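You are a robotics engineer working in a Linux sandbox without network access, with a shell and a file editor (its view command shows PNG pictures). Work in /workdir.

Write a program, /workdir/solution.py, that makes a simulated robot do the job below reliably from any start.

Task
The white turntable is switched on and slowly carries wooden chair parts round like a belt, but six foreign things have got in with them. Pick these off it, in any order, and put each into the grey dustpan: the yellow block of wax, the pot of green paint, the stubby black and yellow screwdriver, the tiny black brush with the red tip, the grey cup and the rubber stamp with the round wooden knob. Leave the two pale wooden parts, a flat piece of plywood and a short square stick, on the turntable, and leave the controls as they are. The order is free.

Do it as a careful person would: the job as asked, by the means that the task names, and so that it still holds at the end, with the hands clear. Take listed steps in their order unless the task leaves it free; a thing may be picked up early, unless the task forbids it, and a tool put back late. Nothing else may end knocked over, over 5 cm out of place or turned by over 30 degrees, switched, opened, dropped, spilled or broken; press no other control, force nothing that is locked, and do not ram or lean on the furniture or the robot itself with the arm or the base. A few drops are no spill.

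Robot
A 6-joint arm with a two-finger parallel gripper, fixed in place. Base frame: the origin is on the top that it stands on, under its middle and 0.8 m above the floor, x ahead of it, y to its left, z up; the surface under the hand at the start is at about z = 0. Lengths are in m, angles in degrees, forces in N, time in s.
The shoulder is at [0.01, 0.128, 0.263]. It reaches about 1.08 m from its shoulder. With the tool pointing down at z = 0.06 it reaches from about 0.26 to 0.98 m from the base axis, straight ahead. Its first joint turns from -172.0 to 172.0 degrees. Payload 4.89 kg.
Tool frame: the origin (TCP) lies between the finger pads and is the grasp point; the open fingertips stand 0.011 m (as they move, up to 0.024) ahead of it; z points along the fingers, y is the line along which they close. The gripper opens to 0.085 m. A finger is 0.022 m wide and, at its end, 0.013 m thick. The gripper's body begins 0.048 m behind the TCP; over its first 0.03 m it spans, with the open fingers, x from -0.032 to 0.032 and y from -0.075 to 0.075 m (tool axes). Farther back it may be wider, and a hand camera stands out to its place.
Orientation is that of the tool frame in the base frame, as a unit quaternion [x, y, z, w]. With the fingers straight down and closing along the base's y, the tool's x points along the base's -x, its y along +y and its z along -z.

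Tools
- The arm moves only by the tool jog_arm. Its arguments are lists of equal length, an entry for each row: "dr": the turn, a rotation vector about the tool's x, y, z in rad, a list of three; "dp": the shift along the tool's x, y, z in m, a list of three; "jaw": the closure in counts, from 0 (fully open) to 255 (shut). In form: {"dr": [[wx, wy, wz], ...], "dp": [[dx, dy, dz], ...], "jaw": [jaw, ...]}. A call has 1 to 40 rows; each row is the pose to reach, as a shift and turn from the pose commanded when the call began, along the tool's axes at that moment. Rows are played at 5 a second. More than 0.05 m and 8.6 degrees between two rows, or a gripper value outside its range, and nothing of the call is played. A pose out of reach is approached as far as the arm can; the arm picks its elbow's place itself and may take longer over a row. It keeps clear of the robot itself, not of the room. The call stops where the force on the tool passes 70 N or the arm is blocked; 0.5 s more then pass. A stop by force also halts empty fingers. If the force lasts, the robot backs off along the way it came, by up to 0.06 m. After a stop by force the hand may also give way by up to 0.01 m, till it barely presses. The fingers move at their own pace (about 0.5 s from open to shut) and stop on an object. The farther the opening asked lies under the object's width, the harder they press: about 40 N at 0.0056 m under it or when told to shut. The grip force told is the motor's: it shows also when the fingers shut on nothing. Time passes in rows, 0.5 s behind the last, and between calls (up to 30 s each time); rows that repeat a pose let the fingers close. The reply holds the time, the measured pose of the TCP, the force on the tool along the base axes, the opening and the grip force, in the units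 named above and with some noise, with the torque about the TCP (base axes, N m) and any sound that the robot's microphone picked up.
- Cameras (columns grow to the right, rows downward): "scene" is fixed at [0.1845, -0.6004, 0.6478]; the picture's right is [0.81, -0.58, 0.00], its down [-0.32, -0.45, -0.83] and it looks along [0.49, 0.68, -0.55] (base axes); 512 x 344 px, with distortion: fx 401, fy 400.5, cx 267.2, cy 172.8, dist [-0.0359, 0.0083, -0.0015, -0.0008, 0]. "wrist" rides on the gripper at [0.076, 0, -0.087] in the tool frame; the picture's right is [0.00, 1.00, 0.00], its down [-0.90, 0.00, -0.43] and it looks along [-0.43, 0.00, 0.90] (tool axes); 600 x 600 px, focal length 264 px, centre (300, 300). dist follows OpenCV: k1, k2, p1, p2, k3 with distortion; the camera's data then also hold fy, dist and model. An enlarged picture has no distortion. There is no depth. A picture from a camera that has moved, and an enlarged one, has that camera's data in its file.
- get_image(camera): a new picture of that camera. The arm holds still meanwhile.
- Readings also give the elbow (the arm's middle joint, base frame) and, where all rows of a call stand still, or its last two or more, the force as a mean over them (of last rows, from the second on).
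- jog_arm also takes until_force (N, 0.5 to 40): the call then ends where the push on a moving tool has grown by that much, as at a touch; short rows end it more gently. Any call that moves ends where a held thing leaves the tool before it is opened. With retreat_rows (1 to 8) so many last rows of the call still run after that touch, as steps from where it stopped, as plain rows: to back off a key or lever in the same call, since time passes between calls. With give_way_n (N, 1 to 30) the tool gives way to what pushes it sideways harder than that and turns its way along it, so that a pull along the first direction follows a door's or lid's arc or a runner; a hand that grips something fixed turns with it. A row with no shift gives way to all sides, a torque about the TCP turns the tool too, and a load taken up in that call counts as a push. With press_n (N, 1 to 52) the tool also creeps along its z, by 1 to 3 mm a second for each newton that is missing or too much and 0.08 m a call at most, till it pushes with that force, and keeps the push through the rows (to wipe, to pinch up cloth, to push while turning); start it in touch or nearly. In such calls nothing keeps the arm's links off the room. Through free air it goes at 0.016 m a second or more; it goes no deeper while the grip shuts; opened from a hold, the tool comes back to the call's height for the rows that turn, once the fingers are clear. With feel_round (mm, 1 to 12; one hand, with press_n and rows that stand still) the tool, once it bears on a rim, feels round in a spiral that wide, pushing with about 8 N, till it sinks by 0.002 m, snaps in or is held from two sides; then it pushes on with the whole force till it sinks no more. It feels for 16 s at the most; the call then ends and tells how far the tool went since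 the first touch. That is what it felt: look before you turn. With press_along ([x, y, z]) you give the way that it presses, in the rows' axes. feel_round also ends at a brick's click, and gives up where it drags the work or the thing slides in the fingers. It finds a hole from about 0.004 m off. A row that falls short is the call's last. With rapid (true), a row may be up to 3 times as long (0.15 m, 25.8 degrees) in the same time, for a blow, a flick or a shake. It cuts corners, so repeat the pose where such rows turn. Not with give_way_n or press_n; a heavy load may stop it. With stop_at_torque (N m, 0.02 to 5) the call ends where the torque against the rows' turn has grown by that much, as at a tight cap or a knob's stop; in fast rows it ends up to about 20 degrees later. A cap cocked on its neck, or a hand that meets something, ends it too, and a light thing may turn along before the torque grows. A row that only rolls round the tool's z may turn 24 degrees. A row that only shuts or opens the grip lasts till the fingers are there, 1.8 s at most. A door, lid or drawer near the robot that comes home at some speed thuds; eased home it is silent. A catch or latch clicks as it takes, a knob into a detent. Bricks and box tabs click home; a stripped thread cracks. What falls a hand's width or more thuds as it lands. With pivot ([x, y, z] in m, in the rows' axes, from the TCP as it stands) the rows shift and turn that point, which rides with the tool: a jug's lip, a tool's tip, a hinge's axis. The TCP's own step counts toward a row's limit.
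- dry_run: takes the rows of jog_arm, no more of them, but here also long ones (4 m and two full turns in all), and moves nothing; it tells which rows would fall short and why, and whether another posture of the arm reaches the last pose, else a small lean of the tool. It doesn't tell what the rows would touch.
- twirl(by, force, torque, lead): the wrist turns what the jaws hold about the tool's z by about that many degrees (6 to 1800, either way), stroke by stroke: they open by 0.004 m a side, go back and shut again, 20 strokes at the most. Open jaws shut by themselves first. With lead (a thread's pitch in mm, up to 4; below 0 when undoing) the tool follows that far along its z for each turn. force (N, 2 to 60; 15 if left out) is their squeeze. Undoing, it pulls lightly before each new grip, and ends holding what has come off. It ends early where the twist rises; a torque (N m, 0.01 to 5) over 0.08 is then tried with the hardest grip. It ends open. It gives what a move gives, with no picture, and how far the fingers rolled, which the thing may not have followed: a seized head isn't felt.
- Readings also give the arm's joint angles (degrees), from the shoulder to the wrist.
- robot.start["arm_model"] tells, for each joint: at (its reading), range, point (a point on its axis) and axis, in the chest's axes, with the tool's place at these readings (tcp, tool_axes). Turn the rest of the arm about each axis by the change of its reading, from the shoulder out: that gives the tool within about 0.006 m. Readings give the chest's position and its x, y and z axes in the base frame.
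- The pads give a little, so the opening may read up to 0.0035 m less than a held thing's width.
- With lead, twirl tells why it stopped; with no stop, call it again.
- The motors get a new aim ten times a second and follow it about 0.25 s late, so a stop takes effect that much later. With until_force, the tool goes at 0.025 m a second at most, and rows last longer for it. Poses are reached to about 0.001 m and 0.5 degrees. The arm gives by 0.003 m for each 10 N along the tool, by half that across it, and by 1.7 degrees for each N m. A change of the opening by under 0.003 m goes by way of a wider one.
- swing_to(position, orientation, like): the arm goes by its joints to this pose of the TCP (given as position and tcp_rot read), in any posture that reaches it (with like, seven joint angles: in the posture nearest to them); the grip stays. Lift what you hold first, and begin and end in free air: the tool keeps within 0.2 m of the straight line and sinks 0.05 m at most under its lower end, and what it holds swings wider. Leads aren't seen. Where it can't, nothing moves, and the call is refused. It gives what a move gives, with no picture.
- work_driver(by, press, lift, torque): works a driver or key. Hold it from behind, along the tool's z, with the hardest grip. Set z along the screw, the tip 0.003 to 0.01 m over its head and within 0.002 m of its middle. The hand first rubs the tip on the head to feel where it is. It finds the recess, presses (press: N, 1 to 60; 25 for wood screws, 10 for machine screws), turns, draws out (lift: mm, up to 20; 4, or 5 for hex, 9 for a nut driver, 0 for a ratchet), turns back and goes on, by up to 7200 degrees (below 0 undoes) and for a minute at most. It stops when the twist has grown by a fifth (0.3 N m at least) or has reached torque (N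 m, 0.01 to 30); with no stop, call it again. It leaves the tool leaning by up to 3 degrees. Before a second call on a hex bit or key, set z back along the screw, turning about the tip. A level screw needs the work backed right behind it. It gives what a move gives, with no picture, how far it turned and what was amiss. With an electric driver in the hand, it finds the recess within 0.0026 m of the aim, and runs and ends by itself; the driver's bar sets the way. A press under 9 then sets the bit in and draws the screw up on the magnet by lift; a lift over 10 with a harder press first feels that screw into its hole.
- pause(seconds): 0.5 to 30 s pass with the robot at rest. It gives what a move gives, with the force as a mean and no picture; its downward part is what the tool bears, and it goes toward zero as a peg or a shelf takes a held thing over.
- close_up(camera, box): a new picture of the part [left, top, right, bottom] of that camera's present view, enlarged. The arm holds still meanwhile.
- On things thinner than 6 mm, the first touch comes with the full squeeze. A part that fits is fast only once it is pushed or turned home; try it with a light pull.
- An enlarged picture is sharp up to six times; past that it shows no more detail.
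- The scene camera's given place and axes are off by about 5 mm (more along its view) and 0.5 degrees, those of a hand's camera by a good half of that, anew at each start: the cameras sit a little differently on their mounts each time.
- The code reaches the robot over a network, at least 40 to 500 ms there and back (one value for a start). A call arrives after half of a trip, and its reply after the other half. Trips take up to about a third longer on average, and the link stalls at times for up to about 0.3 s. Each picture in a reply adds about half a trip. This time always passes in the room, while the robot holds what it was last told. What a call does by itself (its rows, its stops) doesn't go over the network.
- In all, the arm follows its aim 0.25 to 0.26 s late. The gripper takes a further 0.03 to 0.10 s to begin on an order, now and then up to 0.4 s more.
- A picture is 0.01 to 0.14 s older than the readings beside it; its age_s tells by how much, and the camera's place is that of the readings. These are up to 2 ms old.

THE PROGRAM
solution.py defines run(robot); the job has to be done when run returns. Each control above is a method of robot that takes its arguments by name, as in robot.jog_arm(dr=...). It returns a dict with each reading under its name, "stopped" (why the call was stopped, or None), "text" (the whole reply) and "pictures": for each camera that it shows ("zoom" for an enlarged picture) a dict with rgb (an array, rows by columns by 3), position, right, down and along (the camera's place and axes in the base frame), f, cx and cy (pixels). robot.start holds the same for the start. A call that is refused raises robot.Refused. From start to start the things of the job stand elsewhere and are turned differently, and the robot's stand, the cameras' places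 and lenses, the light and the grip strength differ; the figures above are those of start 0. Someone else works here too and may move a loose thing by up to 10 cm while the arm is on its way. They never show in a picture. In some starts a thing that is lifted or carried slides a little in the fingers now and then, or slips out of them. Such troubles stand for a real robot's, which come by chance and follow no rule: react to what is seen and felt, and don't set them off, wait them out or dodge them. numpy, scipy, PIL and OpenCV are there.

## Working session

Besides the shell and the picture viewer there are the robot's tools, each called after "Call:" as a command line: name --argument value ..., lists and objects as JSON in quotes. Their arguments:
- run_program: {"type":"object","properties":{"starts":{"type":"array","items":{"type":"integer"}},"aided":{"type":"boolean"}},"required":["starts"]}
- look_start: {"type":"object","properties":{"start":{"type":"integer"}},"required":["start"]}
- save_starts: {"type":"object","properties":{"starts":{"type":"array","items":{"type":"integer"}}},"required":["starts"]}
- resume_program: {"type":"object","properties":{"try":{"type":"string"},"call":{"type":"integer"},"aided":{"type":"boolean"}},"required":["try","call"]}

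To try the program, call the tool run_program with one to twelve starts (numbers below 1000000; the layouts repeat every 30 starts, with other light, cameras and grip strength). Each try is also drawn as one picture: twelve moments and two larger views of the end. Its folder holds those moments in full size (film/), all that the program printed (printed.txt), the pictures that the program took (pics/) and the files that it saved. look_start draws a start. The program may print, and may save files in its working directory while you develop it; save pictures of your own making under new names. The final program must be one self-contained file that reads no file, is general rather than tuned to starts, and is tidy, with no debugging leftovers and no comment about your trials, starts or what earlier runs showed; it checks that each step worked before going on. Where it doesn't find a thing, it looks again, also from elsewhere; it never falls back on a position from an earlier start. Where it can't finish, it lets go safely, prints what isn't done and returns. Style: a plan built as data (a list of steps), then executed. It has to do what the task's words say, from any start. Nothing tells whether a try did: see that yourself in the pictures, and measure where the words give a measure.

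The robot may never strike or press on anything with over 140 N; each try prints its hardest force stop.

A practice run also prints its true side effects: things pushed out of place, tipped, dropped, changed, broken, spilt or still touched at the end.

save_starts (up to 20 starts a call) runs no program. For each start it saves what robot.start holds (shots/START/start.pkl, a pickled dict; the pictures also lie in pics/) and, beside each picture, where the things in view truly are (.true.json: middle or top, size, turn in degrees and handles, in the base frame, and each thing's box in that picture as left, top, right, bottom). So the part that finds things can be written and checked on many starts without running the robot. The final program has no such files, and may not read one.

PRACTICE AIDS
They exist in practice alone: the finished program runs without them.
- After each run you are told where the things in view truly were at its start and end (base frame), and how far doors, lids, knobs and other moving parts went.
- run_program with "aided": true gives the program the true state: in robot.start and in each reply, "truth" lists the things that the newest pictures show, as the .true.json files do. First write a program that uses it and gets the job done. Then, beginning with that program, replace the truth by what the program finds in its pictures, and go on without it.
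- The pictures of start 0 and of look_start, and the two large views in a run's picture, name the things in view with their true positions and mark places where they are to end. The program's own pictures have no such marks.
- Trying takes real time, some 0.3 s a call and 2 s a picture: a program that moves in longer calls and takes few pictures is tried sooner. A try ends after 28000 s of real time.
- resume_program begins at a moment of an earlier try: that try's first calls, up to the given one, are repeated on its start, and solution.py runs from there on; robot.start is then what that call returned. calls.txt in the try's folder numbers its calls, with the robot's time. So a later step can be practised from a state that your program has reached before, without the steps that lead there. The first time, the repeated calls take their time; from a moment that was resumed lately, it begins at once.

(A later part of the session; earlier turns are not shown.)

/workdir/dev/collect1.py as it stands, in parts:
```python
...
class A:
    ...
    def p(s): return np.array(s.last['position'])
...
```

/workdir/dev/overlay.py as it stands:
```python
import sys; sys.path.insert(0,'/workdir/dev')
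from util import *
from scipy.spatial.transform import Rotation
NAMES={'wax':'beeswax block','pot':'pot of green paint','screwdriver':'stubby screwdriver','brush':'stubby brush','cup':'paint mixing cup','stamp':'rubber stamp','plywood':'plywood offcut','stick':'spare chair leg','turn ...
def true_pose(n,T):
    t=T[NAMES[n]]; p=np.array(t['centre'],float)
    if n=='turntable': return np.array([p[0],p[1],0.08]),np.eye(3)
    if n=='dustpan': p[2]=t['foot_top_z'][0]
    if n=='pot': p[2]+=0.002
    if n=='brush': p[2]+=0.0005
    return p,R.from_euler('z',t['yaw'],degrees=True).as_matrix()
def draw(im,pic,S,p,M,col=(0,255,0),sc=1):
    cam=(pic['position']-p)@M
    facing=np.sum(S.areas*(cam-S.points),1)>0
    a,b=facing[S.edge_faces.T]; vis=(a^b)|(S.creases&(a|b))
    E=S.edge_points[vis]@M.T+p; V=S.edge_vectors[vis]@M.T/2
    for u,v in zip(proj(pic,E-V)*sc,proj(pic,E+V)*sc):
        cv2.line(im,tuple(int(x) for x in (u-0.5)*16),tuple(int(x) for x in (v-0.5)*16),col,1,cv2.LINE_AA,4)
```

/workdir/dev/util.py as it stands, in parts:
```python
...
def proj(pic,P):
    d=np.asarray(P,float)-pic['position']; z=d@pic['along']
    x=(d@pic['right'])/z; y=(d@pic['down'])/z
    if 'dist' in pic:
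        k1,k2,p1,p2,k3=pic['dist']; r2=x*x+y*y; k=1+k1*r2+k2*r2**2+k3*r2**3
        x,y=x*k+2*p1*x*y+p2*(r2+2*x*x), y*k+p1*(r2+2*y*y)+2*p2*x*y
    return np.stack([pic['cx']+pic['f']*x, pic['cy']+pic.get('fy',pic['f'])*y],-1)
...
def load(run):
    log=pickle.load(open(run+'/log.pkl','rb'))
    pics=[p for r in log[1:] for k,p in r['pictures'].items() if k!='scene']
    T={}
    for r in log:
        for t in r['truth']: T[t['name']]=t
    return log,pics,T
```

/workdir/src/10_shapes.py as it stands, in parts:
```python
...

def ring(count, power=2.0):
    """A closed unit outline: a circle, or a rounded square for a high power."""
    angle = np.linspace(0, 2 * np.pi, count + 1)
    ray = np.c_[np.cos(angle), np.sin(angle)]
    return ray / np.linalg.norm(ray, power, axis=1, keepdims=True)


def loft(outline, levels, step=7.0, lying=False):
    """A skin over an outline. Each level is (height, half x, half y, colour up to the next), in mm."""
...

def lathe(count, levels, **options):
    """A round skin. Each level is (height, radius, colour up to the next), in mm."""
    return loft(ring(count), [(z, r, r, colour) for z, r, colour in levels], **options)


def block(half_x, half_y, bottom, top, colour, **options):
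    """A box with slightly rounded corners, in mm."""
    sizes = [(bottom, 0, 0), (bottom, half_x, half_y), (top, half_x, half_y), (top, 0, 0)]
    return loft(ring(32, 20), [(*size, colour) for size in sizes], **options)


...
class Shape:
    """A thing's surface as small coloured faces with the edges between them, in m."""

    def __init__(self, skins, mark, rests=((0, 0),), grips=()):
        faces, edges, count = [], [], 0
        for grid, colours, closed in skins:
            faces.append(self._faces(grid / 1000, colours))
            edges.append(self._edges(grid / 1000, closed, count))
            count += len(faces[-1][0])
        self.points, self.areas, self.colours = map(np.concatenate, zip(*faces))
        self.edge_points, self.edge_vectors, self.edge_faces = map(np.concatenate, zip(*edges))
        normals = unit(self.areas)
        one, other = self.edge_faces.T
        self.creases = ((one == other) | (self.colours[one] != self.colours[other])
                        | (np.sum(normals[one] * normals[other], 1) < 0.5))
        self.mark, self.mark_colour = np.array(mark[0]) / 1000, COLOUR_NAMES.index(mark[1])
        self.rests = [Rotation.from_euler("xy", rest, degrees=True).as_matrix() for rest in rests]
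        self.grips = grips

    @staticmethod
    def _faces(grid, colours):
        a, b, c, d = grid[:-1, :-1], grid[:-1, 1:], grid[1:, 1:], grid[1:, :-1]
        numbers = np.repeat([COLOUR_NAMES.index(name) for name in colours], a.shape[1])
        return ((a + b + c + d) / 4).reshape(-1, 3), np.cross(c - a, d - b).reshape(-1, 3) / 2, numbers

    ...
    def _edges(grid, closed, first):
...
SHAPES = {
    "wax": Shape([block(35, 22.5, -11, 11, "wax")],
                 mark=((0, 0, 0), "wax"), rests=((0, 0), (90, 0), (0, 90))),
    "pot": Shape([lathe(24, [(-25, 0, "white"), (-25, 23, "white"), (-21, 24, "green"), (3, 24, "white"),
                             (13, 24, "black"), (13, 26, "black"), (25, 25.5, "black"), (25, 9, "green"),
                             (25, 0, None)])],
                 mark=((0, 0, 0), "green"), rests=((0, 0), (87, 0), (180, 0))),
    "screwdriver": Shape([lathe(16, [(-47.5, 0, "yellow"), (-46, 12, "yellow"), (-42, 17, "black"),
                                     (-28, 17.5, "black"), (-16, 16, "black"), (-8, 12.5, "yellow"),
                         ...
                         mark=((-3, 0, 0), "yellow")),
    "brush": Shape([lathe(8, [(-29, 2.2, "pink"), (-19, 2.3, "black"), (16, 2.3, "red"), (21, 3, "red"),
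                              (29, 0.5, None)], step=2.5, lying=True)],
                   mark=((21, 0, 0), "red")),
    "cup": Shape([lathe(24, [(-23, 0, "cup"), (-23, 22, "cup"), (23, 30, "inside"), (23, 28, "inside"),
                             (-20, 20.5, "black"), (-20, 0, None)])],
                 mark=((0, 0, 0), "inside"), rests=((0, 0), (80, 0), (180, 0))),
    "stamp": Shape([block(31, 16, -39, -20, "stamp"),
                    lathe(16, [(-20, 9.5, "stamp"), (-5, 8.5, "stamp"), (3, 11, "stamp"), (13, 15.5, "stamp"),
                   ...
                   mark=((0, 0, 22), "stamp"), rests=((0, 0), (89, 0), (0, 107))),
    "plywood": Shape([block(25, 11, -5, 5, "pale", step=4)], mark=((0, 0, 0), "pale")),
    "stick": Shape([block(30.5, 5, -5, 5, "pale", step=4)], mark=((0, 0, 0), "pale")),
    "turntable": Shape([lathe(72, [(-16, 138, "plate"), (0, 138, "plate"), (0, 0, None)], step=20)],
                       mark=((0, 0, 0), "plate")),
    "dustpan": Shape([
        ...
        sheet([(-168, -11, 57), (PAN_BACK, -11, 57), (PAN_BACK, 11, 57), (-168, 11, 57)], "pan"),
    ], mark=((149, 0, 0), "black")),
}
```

View /workdir/dev/a.png

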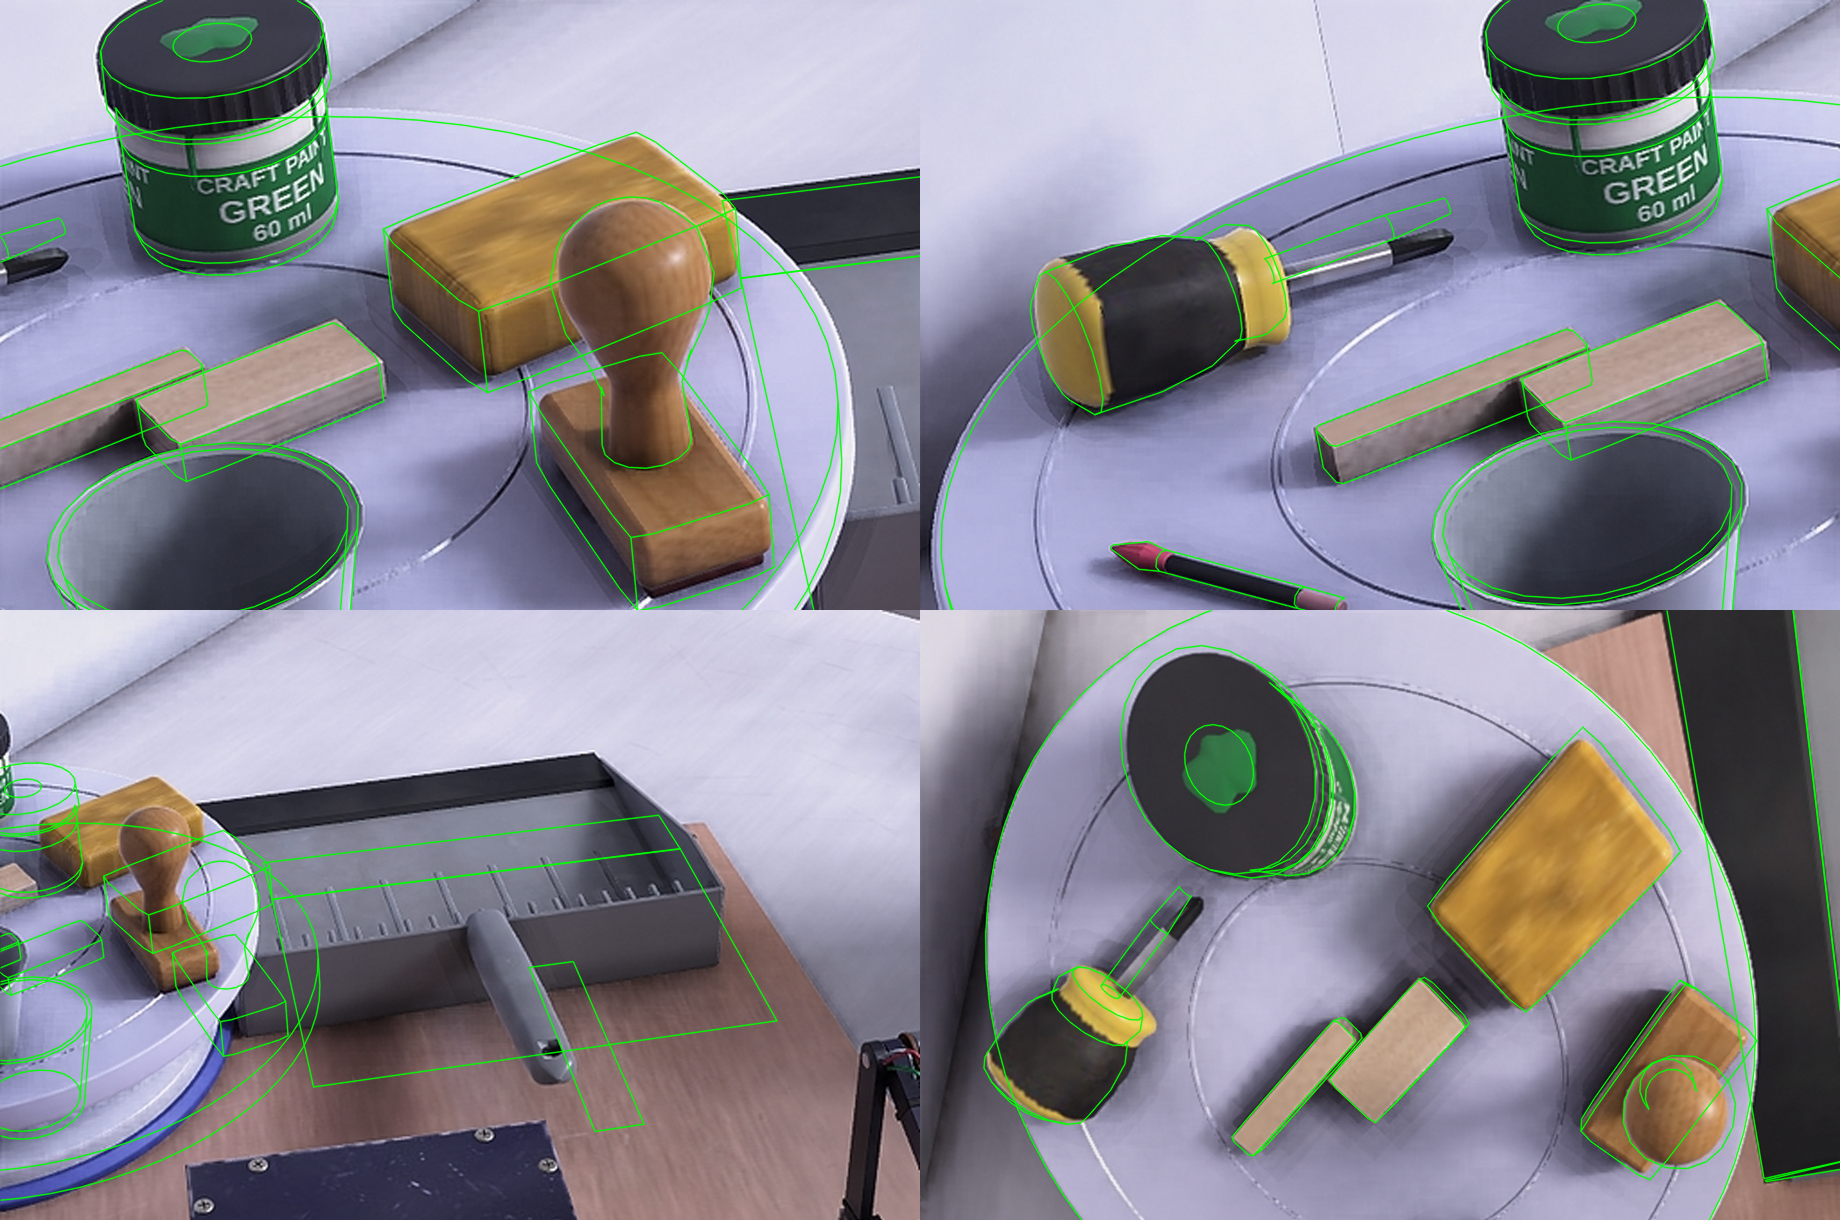

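```bash
cd /workdir; python3 - <<'E'
import re
s=open('src/10_shapes.py').read()
s=s.replace('''def block(half_x, half_y, bottom, top, colour, **options):
    """A box with slightly rounded corners, in mm."""
    sizes = [(bottom, 0, 0), (bottom, half_x, half_y), (top, half_x, half_y), (top, 0, 0)]
    return loft(ring(32, 20), [(*size, colour) for size in sizes], **options)
''','''def block(half_x, half_y, bottom, top, colour, bevel=0.4, **options):
    """A box with bevelled edges, in mm."""
    flat = (half_x - bevel, half_y - bevel)
    sizes = [(bottom, 0, 0), (bottom, *flat), (bottom + bevel, half_x, half_y),
             (top - bevel, half_x, half_y), (top, *flat), (top, 0, 0)]
    return loft(ring(24, 20), [(*size, colour) for size in sizes], **options)
''')
s=s.replace('''def ring(count, power=2.0):
    """A closed unit outline: a circle, or a rounded square for a high power."""
    angle = np.linspace(0, 2 * np.pi, count + 1)
    ray = np.c_[np.cos(angle), np.sin(angle)]
    return ray / np.linalg.norm(ray, power, axis=1, keepdims=True)
''','''def ring(count, power=2.0, lobes=0.0):
    """A closed unit outline: a circle, a rounded square (high power) or a rounded triangle (lobes)."""
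    angle = np.linspace(0, 2 * np.pi, count + 1)[:, None]
    ray = np.c_[np.cos(angle), np.sin(angle)]
    return ray / np.linalg.norm(ray, power, axis=1, keepdims=True) * (1 - lobes * np.sin(3 * angle))
''')
s=s.replace('''def lathe(count, levels, **options):''','''def lathe(count, levels, lobes=0.0, **options):''').replace("return loft(ring(count), [(z, r","return loft(ring(count, lobes=lobes), [(z, r")
s=s.replace('block(35, 22.5, -11, 11, "wax")','block(35, 22.5, -11, 11, "wax", bevel=2, step=9)')
s=s.replace('block(31, 16, -39, -20, "stamp")','block(31, 16, -37, -20, "stamp", bevel=2, step=9)')
s=s.replace('step=4)], mark','step=6)], mark')
i=s.index('    "screwdriver": Shape'); j=s.index('    "brush": Shape')
s=s[:i]+'''    "screwdriver": Shape([lathe(18, [(-47.5, 0, "yellow"), (-46, 12, "yellow"), (-42, 15.5, "black"),
                                     (-28, 16, "black"), (-16, 14.5, "black"), (-7, 11.5, None)],
                                lobes=0.14, lying=True),
                          lathe(12, [(-7, 12, "yellow"), (1, 13.5, "yellow"), (4, 11, "yellow"), (5, 3, "steel"),
                                     (34, 3, "black"), (47.5, 2, None)], lying=True)],
                         mark=((-2, 0, 0), "yellow")),
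'''+s[j:]
open('src/10_shapes.py','w').write(s)
E
python3 - <<'E'
import sys; sys.path.insert(0,'dev')
from overlay import *
np.set_printoptions(precision=2,suppress=True,linewidth=200)
def unit(v): return v/np.maximum(np.linalg.norm(v,axis=-1,keepdims=True),1e-12)
COLOUR_NAMES='wax white green black yellow steel pink red cup inside stamp pale plate pan'.split()
exec(open('src/10_shapes.py').read())
def feat(rgb):
    L=np.log(rgb.astype(float)+8); return np.stack([L[...,0]-L[...,1],L[...,2]-L[...,1],L.mean(-1)],-1)
stats={}
for s in range(30,36):
    log,pics,T=load(f'runs/006_start{s}')
    for k,pic in enumerate(pics):
        F=feat(cv2.GaussianBlur(pic['rgb'],(0,0),0.7))
        def samp(P):
            uv=proj(pic,P).astype(int); ok=(uv>=0).all(1)&(uv<600).all(1); return F[uv[ok,1],uv[ok,0]]
        c=true_pose('turntable',T)[0]
        ref=np.median(samp(SHAPES['turntable'].points[72:]*0.8+c),0)
        print(s,k,'plate',ref,end=' | ')
        for n in SHAPES:
            if (n=='dustpan')!=(k==4): continue
            S=SHAPES[n]; p,M=true_pose(n,T); cam=(pic['position']-p)@M
            if n=='screwdriver': p[2]-=0.003
            w=np.sum(S.areas*unit(cam-S.points),1)
            for ci in set(S.colours):
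                ww=np.maximum(w,0)*(S.colours==ci)
                if ww.sum()<=0: continue
                idx=np.random.choice(len(w),300,p=ww/ww.sum())
                stats.setdefault((n,COLOUR_NAMES[ci]),[]).append(samp(S.points[idx]@M.T+p)-ref)
        if k in (0,4):
            rr=np.random.rand(300,3)*[1,1,0]
            stats.setdefault(('bg','board'),[]).append(samp(c*[1,1,0]+[-0.12,0.1,0.009]+rr*[0.05,0.05,0])-ref)
            stats.setdefault(('bg','table'),[]).append(samp(c*[1,1,0]+[-0.3,-0.3,0.0]+rr*[0.2,0.1,0])-ref)
            stats.setdefault(('bg','navy'),[]).append(samp(c*[1,1,0]+[-0.19,0.23,0.07]+rr*[0.08,0.05,0])-ref)
    print()
for k,v in stats.items():
    v=np.vstack(v); q=np.percentile(v,[12,50,88],axis=0); print(k,'rg',q[:,0],'bg',q[:,1],'lum',q[:,2])
E
```

```text
30 0 plate [0.05 0.19 5.05] | 30 1 plate [0.05 0.19 5.  ] | 30 2 plate [0.05 0.19 5.12] | 30 3 plate [0.05 0.19 5.19] | 30 4 plate [0.06 0.16 5.03] | 
31 0 plate [0.02 0.18 5.14] | 31 1 plate [0.01 0.19 5.03] | 31 2 plate [0.01 0.19 5.14] | 31 3 plate [0.01 0.18 5.12] | 31 4 plate [0.03 0.15 5.18] | 
32 0 plate [0.   0.22 5.22] | 32 1 plate [0.   0.22 5.27] | 32 2 plate [0.   0.22 5.23] | 32 3 plate [0.   0.22 5.27] | 32 4 plate [0.01 0.19 5.27] | 
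33 0 plate [0.07 0.16 5.09] | 33 1 plate [0.07 0.16 5.14] | 33 2 plate [0.07 0.17 5.12] | 33 3 plate [0.07 0.16 5.12] | 33 4 plate [0.07 0.13 5.08] | 
34 0 plate [0.   0.2  5.19] | 34 1 plate [0.   0.2  5.22] | 34 2 plate [0.   0.2  5.25] | 34 3 plate [0.   0.19 5.23] | 34 4 plate [0.   0.18 5.26] | 
35 0 plate [0.03 0.14 5.05] | 35 1 plate [0.03 0.14 5.07] | 35 2 plate [0.03 0.15 5.07] | 35 3 plate [0.03 0.14 5.13] | 35 4 plate [0.04 0.12 5.11] | 
('wax', 'wax') rg [0.21 0.26 0.28] bg [-0.94 -0.87 -0.58] lum [-0.43 -0.29 -0.13]
('pot', 'white') rg [-0.25 -0.03  0.02] bg [-0.32 -0.15 -0.02] lum [-0.83 -0.33  0.09]
('pot', 'green') rg [-0.79 -0.24 -0.02] bg [-0.62 -0.29 -0.02] lum [-0.91 -0.56 -0.02]
('pot', 'black') rg [-0.08  0.    0.02] bg [-0.17 -0.05 -0.01] lum [-1.02 -0.95 -0.44]
('screwdriver', 'black') rg [-0.01  0.04  0.1 ] bg [-0.33 -0.15  0.01] lum [-1.25 -1.01 -0.22]
('screwdriver', 'yellow') rg [0.03 0.12 0.14] bg [-0.91 -0.79 -0.11] lum [-0.47 -0.09  0.05]
('screwdriver', 'steel') rg [-0.01  0.    0.09] bg [-0.39 -0.03  0.03] lum [-0.46 -0.24 -0.06]
('brush', 'black') rg [-0.01  0.    0.07] bg [0.03 0.05 0.1 ] lum [-1.2  -0.42 -0.13]
('brush', 'pink') rg [-0.01  0.03  0.24] bg [-0.01  0.03  0.06] lum [-0.46 -0.27 -0.05]
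('brush', 'red') rg [0.   0.14 0.74] bg [0.03 0.06 0.14] lum [-0.54 -0.29 -0.09]
('cup', 'cup') rg [-0.02 -0.01 -0.01] bg [-0.05 -0.01  0.03] lum [-1.13 -0.18  0.1 ]
('cup', 'inside') rg [-0.04 -0.03 -0.01] bg [-0.1  -0.06 -0.02] lum [-1.37 -0.58 -0.04]
('cup', 'black') rg [-0.05 -0.03 -0.01] bg [-0.07 -0.04 -0.01] lum [-1.81 -1.42 -0.18]
('stamp', 'stamp') rg [0.18 0.29 0.32] bg [-0.58 -0.52 -0.22] lum [-0.66 -0.37 -0.05]
('plywood', 'pale') rg [0.07 0.13 0.14] bg [-0.29 -0.27 -0.11] lum [-0.1   0.03  0.1 ]
('stick', 'pale') rg [0.04 0.13 0.14] bg [-0.29 -0.27 -0.01] lum [-0.38 -0.01  0.05]
('turntable', 'plate') rg [-0.02 -0.    0.14] bg [-0.36 -0.    0.04] lum [-0.7  -0.02  0.2 ]
('bg', 'board') rg [0.   0.21 0.22] bg [-0.23 -0.2  -0.03] lum [-0.26 -0.17  0.06]
('bg', 'table') rg [-0.01 -0.    0.  ] bg [-0.12 -0.1  -0.08] lum [0.25 0.31 0.36]
('bg', 'navy') rg [0.   0.02 0.04] bg [0.19 0.23 0.28] lum [-1.13 -1.04 -0.95]
('dustpan', 'black') rg [-0.03 -0.01  0.03] bg [-0.12 -0.08 -0.06] lum [-1.51 -1.31 -1.01]
('dustpan', 'pan') rg [-0.03 -0.02  0.  ] bg [-0.09 -0.07 -0.05] lum [-1.06 -0.53 -0.19]
```

```bash
cd /workdir; cat > src/00_head.py <<'E'
"""Clear six foreign things off the turntable into the dustpan.

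Things are found by matching simple shape models against the colours and edges in the pictures.
Grips and places are chosen by checking a model of the hand against everything that was found.
"""
import time
from dataclasses import dataclass, replace

import cv2
import numpy as np
from scipy.optimize import least_squares
from scipy.spatial.transform import Rotation

FOREIGN = ("stamp", "cup", "pot", "screwdriver", "wax", "brush")
WOODEN = ("plywood", "stick")
PLATE_Z, PLATE_RADIUS, BOARD_Z = 0.080, 0.138, 0.009
UP = np.array([0.0, 0.0, 1.0])

# Middle and spread of log(red / green), log(blue / green) and log(brightness), against the plate's.
COLOURS = {
    "plate": ((0.00, 0.00, -0.05), (0.030, 0.035, 0.35)),
    "white": ((0.00, -0.10, 0.15), (0.030, 0.050, 0.40)),
    "pan": ((-0.02, -0.08, -0.60), (0.035, 0.040, 0.42)),
    "cup": ((-0.01, -0.03, -0.15), (0.030, 0.050, 0.40)),
    "inside": ((-0.03, -0.07, -0.70), (0.030, 0.035, 0.70)),
    "black": ((0.01, -0.08, -1.35), (0.080, 0.130, 0.42)),
    "steel": ((0.00, -0.05, -0.30), (0.050, 0.100, 0.50)),
    "wax": ((0.26, -0.85, -0.35), (0.055, 0.150, 0.40)),
    "yellow": ((0.12, -0.80, -0.15), (0.055, 0.200, 0.40)),
    "stamp": ((0.30, -0.52, -0.45), (0.060, 0.090, 0.40)),
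    "pale": ((0.13, -0.27, -0.05), (0.035, 0.060, 0.30)),
    "green": ((-0.65, -0.52, -0.70), (0.350, 0.220, 0.50)),
    "red": ((0.75, 0.10, -0.55), (0.280, 0.160, 0.45)),
    "pink": ((0.30, -0.02, -0.35), (0.120, 0.080, 0.40)),
}
COLOUR_NAMES = list(COLOURS)


def unit(vectors):
    return vectors / np.maximum(np.linalg.norm(vectors, axis=-1, keepdims=True), 1e-12)


def turn(vector):
    """The rotation matrix of a rotation vector, or of each of several."""
    return Rotation.from_rotvec(vector).as_matrix()


def level(angle):
    """The horizontal unit vector with this heading."""
    return np.stack([np.cos(angle), np.sin(angle), np.zeros_like(angle)], -1)


def heading(vector):
    return np.arctan2(vector[..., 1], vector[..., 0])


def wrap(angle):
    return (angle + np.pi) % (2 * np.pi) - np.pi


@dataclass
class Pose:
    """A frame: its origin, and its axes as the columns of a matrix."""
    at: np.ndarray
    axes: np.ndarray

    def outward(self, points):
        return points @ self.axes.T + self.at

    def inward(self, points):
        return (points - self.at) @ self.axes

    def __mul__(self, other):
        return Pose(self.outward(other.at), self.axes @ other.axes)

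    def inverse(self):
        return Pose(-self.at @ self.axes, self.axes.T)

    def shifted(self, by):
        return Pose(self.at + by, self.axes)


E
cat > src/20_vision.py <<'E'


# ---------------------------------------------------------------- pictures

EDGE_BINS = 12


def log_colours(rgb):
    logs = np.log(cv2.GaussianBlur(rgb, (0, 0), 0.7).astype(np.float32) + 8)
    return np.dstack([logs[..., 0] - logs[..., 1], logs[..., 2] - logs[..., 1], logs.mean(2)])


def tint_from_walls(rgb):
    """The colour that the plate should have in a picture that is mostly white walls and bench."""
    colours = log_colours(rgb)[rgb.max(2) < 250]
    bright = colours[colours[:, 2] > np.percentile(colours[:, 2], 60)]
    return np.median(bright, 0) - COLOURS["white"][0]


class View:
    """One picture with its camera, as maps of how well each pixel suits each colour and edge direction."""

    def __init__(self, picture, tint, when=0.0):
        self.rgb, self.when = picture["rgb"], when
        self.camera = Pose(np.array(picture["position"]),
                           np.c_[picture["right"], picture["down"], picture["along"]])
        self.focal = np.array([picture["f"], picture.get("fy", picture["f"])], np.float32)
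        self.middle = np.array([picture["cx"], picture["cy"]], np.float32)
        self.radial = picture.get("dist", [0.0])[0]
        self.colours = log_colours(self.rgb)
        self.open = np.zeros(self.rgb.shape[:2], np.uint8)
        self.open[2:-2, 2:-2] = 1
        self.set_tint(tint)
        self.edges, self.wide_edges = self._edge_maps()

    def set_tint(self, tint):
        colours = self.colours - np.float32(tint)
        far = [np.square((colours - np.float32(middle)) / np.float32(spread)).sum(2)
               for middle, spread in COLOURS.values()]
        self.suits = 1 / (1 + np.square(np.array(far) / 4))

    def _edge_maps(self):
        smooth = cv2.GaussianBlur(self.rgb.astype(np.float32), (0, 0), 1.0)
        dx, dy = cv2.Sobel(smooth, -1, 1, 0, scale=1 / 8), cv2.Sobel(smooth, -1, 0, 1, scale=1 / 8)
        xx, yy, xy = (dx * dx).mean(2), (dy * dy).mean(2), (dx * dy).mean(2)
        strength = (xx + yy) / (xx + yy + 3.0 ** 2)
        across = 0.5 * np.arctan2(2 * xy, xx - yy)
        reach = int(np.clip(self.focal[0] * 0.012, 2, 9))
        disc = cv2.getStructuringElement(cv2.MORPH_ELLIPSE, (2 * reach + 1,) * 2)
        sharp = [strength * np.sin(across - k * np.pi / EDGE_BINS) ** 8 for k in range(EDGE_BINS)]
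        wide = [cv2.GaussianBlur(cv2.dilate(each, disc), (0, 0), reach / 2) for each in sharp]
        return np.array(sharp), np.array(wide)

    def pixels(self, seen):
        """Pixel places of points given in the camera's axes."""
        flat = seen[..., :2] / np.maximum(seen[..., 2:], 1e-3)
        if self.radial:
            flat = flat * (1 + self.radial * np.minimum(np.square(flat).sum(-1, keepdims=True), 2))
        return flat * self.focal + self.middle

    def project(self, points):
        return self.pixels(self.camera.inward(points))

    def cells(self, pixels):
        """Row and column of each pixel place; those outside land on the closed border."""
        rows, columns = self.open.shape
        return pixels[..., 1].clip(0, rows - 1).astype(int), pixels[..., 0].clip(0, columns - 1).astype(int)

    def hide(self, points):
        """Leave out the part of the picture that a convex thing covers."""
        outline = cv2.convexHull(self.project(points).clip(-4000, 4000).astype(np.int32))
        cv2.fillConvexPoly(self.open, outline, 0)
        cv2.polylines(self.open, [outline], True, 0, 9)

    def colour_at(self, points, colour):
        """How well the points suit a colour, and whether they are in sight."""
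        cell = self.cells(self.project(points))
        return self.suits[colour][cell] * self.open[cell], self.open[cell]


# ---------------------------------------------------------------- finding things

def match(shape, at, axes, views, rough=False):
    """How well each of many poses explains the views (0 to 1), and what share of it is in sight."""
    at, axes = at.astype(np.float32), axes.astype(np.float32)
    faces = shape.few_faces if rough else slice(None)
    points, colours = shape.points[faces], shape.colours[faces]
    total, sight, full = np.zeros(len(at)), np.zeros(len(at)), np.zeros(len(at))
    for view in views:
        to_camera = np.float32(view.camera.axes.T) @ axes
        origin = np.float32(view.camera.inward(at))
        eye = -np.einsum("hi,hij->hj", origin, to_camera)
        facing = eye @ shape.areas.T - np.sum(shape.areas * shape.points, 1)

        weight = np.maximum(facing[:, faces], 0)
        cell = view.cells(view.pixels(points @ to_camera.transpose(0, 2, 1) + origin[:, None]))
        shown = weight * view.open[cell]
        share = shown.sum(1) / (weight.sum(1) + 1e-12)
        colour = (shown * view.suits[(colours, *cell)]).sum(1) / (shown.sum(1) + 1e-12)

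        one, other = (facing > 0)[:, shape.edge_faces[:, 0]], (facing > 0)[:, shape.edge_faces[:, 1]]
        pose, edge = np.nonzero((one ^ other) | (shape.creases & one))
        middle = np.einsum("nij,nj->ni", to_camera[pose], shape.edge_points[edge]) + origin[pose]
        place = view.pixels(middle)
        run = view.pixels(middle + np.einsum("nij,nj->ni", to_camera[pose], shape.edge_vectors[edge])) - place
        cell = view.cells(place)
        length = np.hypot(run[:, 0], run[:, 1]) * view.open[cell]
        slope = np.rint(np.arctan2(run[:, 1], run[:, 0]) / np.pi * EDGE_BINS).astype(int) % EDGE_BINS
        found = (view.wide_edges if rough else view.edges)[(slope, *cell)]
        outline = np.bincount(pose, length * found, len(at)) / (np.bincount(pose, length, len(at)) + 1e-9)

        total += share * np.sqrt(colour * outline)
        sight += share
        full = np.maximum(full, share)
    return total / np.maximum(sight, 0.6), full


def refine(shape, pose, views, free=False, spread=0.003):
    """The best pose near a given one: shifted and turned on its support or, if free, in all six ways."""
    random = np.random.default_rng(0)
    angle = min(spread / shape.radius, 0.15)
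    scale = np.array([spread, spread, spread * free, angle * free, angle * free, angle])
    for _ in range(12 if free else 8):
        steps = random.normal(size=(60, 6)) * scale
        scores, _ = match(shape, pose.at + steps[:, :3], turn(steps[:, 3:]) @ pose.axes, views)
        step = steps[np.argsort(scores)[-6:]].mean(0)
        pose = Pose(pose.at + step[:3], turn(step[3:]) @ pose.axes)
        scale *= 0.8 if free else 0.7
    scores, sight = match(shape, pose.at[None], pose.axes[None], views)
    return Sighting(pose, scores[0], sight[0])


@dataclass
class Sighting:
    pose: Pose
    score: float
    sight: float


def sites(middle, radius, step):
    """A level grid of points that fills a disc."""
    ticks = np.arange(-radius, radius + step, step)
    grid = np.stack(np.meshgrid(ticks, ticks, [0.0]), -1).reshape(-1, 3)
    return middle + grid[np.linalg.norm(grid, axis=1) <= radius]


def search(shape, views, ground, tumbled=False, free=False):
    """The best sighting of a shape that rests on any of the ground points; upright unless tumbled."""
    guesses = []
    for rest in shape.rests if tumbled else shape.rests[:1]:
        mark = rest @ shape.mark
        marks = ground + UP * (mark[2] - (shape.edge_points @ rest[2]).min())
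        suit, sight = np.sum([view.colour_at(marks, shape.mark_colour) for view in views], 0)
        suit = suit / np.maximum(sight, 1)
        count = 1 if shape.round and abs(rest[2, 2]) > 0.99 else shape.turns
        marks = marks[np.argsort(-suit)[:min(np.sum(suit > 0.25), 20000 // count)]]
        axes = np.tile(turn(np.outer(np.arange(count) * 2 * np.pi / count, UP)) @ rest, (len(marks), 1, 1))
        at = np.repeat(marks, count, 0) - axes @ shape.mark
        if len(at):
            scores = np.concatenate([match(shape, at[k:k + 1000], axes[k:k + 1000], views, rough=True)[0]
                                     for k in range(0, len(at), 1000)])
            for _ in range(3):
                best = scores.argmax()
                guesses.append((scores[best], Pose(at[best], axes[best])))
                alike = np.abs(axes[:, :, 0] @ axes[best, :, 0]) > 0.9
                scores[alike & (np.linalg.norm(at - at[best], axis=1) < 3 * shape.step)] = 0
    top = max((score for score, _ in guesses), default=0)
    tried = [refine(shape, pose, views, free, shape.step * 0.6) for score, pose in guesses if score > 0.8 * top]
    return max(tried, key=lambda sighting: sighting.score, default=None)
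E
python3 - <<'E'
s=open('/workdir/src/10_shapes.py').read()
s=s.replace('def __init__(self, skins, mark, rests=((0, 0),), grips=()):','def __init__(self, skins, mark, rests=((0, 0),), grips=(), step=0.005, turns=24, round=False):')
s=s.replace('''        self.grips = grips
''','''        self.grips, self.step, self.turns, self.round = grips, step, turns, round
        self.radius = np.linalg.norm(self.edge_points, axis=1).max()
        self.few_faces = np.random.default_rng(0).permutation(len(self.points))[:150]
''')
s=s.replace("self._faces(grid / 1000, colours)","self._faces(np.float32(grid / 1000), colours)").replace("self._edges(grid / 1000, closed, count)","self._edges(np.float32(grid / 1000), closed, count)")
s=s.replace('rests=((0, 0), (87, 0), (180, 0)))','rests=((0, 0), (87, 0), (180, 0)), round=True)').replace('rests=((0, 0), (80, 0), (180, 0)))','rests=((0, 0), (80, 0), (180, 0)), round=True)')
s=s.replace('mark=((21, 0, 0), "red"))','mark=((21, 0, 0), "red"), step=0.002, turns=90)').replace('mark=((-2, 0, 0), "yellow"))','mark=((-2, 0, 0), "yellow"), turns=36)')
s=s.replace('mark=((0, 0, 0), "plate"))','mark=((0, 0, 0), "plate"), step=0.012, round=True)').replace('mark=((149, 0, 0), "black"))','mark=((149, 0, 0), "black"), step=0.016, turns=48)')
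s=s.replace('mark=((0, 0, 0), "pale"))','mark=((0, 0, 0), "pale"), step=0.004)')
open('/workdir/src/10_shapes.py','w').write(s)
E
cat > dev/t_scene.py <<'E'
import sys,time; sys.path.insert(0,'/workdir/dev')
from overlay import *
exec(''.join(open(f'/workdir/src/{f}.py').read() for f in ('00_head','10_shapes','20_vision')))
np.set_printoptions(precision=3,suppress=True,linewidth=200)
for s in range(30):
    st=pickle.load(open(f'shots/{s}/start.pkl','rb')); T={t['name']:t for t in json.load(open(f'shots/{s}/pics/000_scene.true.json'))['things']}
    pot=np.array(T['pot of green paint']['centre']); c=pot+([0.066,0.061,0] if pot[1]<-0.4 else [0.004,0.09,0])
    pic=st['pictures']['scene']; t0=time.time(); tint=tint_from_walls(pic['rgb']); v=View(pic,tint)
    ref=np.median(v.colours[v.cells(v.project(sites(c*[1,1,0]+[0,0,0.08],0.12,0.01)))],0)
    a=search(SHAPES['turntable'],[v],sites(np.array([0.5,0,PLATE_Z-0.016]),0.8,0.012)); t1=time.time()
    b=search(SHAPES['dustpan'],[v],sites(np.array([0.5,0,BOARD_Z]),0.8,0.016)); t2=time.time()
    p,M=true_pose('dustpan',T)
    print(s,ref-tint,'plate',(a.pose.at-c)[:2],round(a.score,2),'pan',(b.pose.at-p)[:2],np.degrees(heading((M.T@b.pose.axes)[:,0])).round(),round(b.score,2),round(t1-t0,1),round(t2-t1,1))
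E
python3 dev/t_scene.py
```

```text
0 [ 0.001 -0.014 -0.308] plate [-0.007 -0.01 ] 0.59 pan [-0.002 -0.006] -0.0 0.71 1.0 3.5
1 [ 0.006  0.006 -0.314] plate [-0.003  0.001] 0.7 pan [ 0.001 -0.002] 0.0 0.7 0.6 2.4
2 [-0.003 -0.01  -0.167] plate [-0.002  0.006] 0.68 pan [-0.003  0.001] -1.0 0.71 0.6 2.5
3 [-0.003 -0.009 -0.216] plate [ 0.   -0.01] 0.69 pan [ 0.005 -0.013] 1.0 0.75 0.7 2.3
4 [ 0.005 -0.005 -0.24 ] plate [-0.001  0.003] 0.68 pan [0.001 0.002] 1.0 0.73 0.5 2.4
5 [-0.     0.004 -0.234] plate [-0.007 -0.009] 0.71 pan [-0.012 -0.01 ] -0.0 0.68 0.7 2.6
6 [-0.004 -0.005 -0.185] plate [0.012 0.004] 0.72 pan [0.024 0.007] 0.0 0.74 0.5 2.6
7 [-0.004 -0.009 -0.204] plate [-0.     0.002] 0.67 pan [-0.004 -0.002] 0.0 0.78 0.6 2.5
8 [-0.001 -0.002 -0.278] plate [-0.005  0.005] 0.7 pan [-0.004  0.006] 0.0 0.75 0.6 2.6
9 [ 0.003 -0.019 -0.202] plate [0.003 0.005] 0.61 pan [ 0.005 -0.004] 1.0 0.74 0.6 2.9
10 [-0.004 -0.013 -0.164] plate [0.005 0.008] 0.62 pan [-0.003  0.   ] -0.0 0.63 0.7 3.4
11 [ 0.005 -0.01  -0.169] plate [ 0.014 -0.007] 0.71 pan [ 0.015 -0.006] 0.0 0.69 0.6 3.2
12 [-0.003 -0.018 -0.241] plate [ 0.005 -0.002] 0.62 pan [ 0.006 -0.002] -1.0 0.75 0.8 3.1
13 [ 0.001  0.003 -0.292] plate [0.001 0.001] 0.7 pan [0.008 0.001] 0.0 0.66 0.5 2.8
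14 [ 0.008 -0.032 -0.178] plate [ 0.005 -0.001] 0.61 pan [0.01  0.001] 0.0 0.74 0.7 3.1
15 [ 0.002 -0.018 -0.165] plate [0.02  0.013] 0.57 pan [0.004 0.001] 0.0 0.81 0.7 3.0
16 [ 0.    -0.012 -0.231] plate [-0.008  0.01 ] 0.66 pan [-0.003  0.01 ] 0.0 0.79 0.7 3.0
17 [-0.007  0.012 -0.258] plate [-0.003 -0.006] 0.67 pan [-0.004 -0.008] -1.0 0.68 0.9 3.2
18 [ 0.009  0.002 -0.313] plate [-0.013 -0.012] 0.7 pan [-0.007 -0.006] 0.0 0.77 0.9 3.6
19 [-0.005 -0.02  -0.155] plate [-0.004  0.005] 0.67 pan [-0.003  0.004] 0.0 0.75 0.6 2.8
20 [ 0.005 -0.011 -0.248] plate [ 0.003 -0.005] 0.72 pan [-0.016 -0.013] -1.0 0.68 0.7 4.1
21 [ 0.    -0.012 -0.287] plate [-0.004  0.004] 0.63 pan [-0.001  0.005] -0.0 0.72 1.3 5.5
22 [ 0.008 -0.018 -0.187] plate [-0.042  0.008] 0.53 pan [ 0.002 -0.014] 0.0 0.78 1.2 5.4
23 [ 0.005 -0.017 -0.264] plate [0.021 0.011] 0.67 pan [0.024 0.011] 0.0 0.61 0.9 3.7
24 [ 0.001 -0.033 -0.224] plate [0.008 0.015] 0.66 pan [0.015 0.014] -0.0 0.73 0.7 3.9
25 [-0.005  0.01  -0.359] plate [-0.003  0.001] 0.55 pan [-0.005 -0.008] -0.0 0.69 1.0 4.3
26 [ 0.002  0.001 -0.317] plate [-0.009  0.033] 0.59 pan [-0.001  0.005] 0.0 0.73 1.1 4.9
27 [-0.005 -0.009 -0.26 ] plate [0.001 0.002] 0.69 pan [0.003 0.003] 0.0 0.72 1.1 4.7
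28 [ 0.005 -0.007 -0.309] plate [-0. -0.] 0.62 pan [-0.007 -0.006] 0.0 0.74 0.9 4.7
29 [-0.004 -0.001 -0.207] plate [-0.    -0.008] 0.58 pan [-0.001 -0.013] -1.0 0.77 0.9 3.6
```

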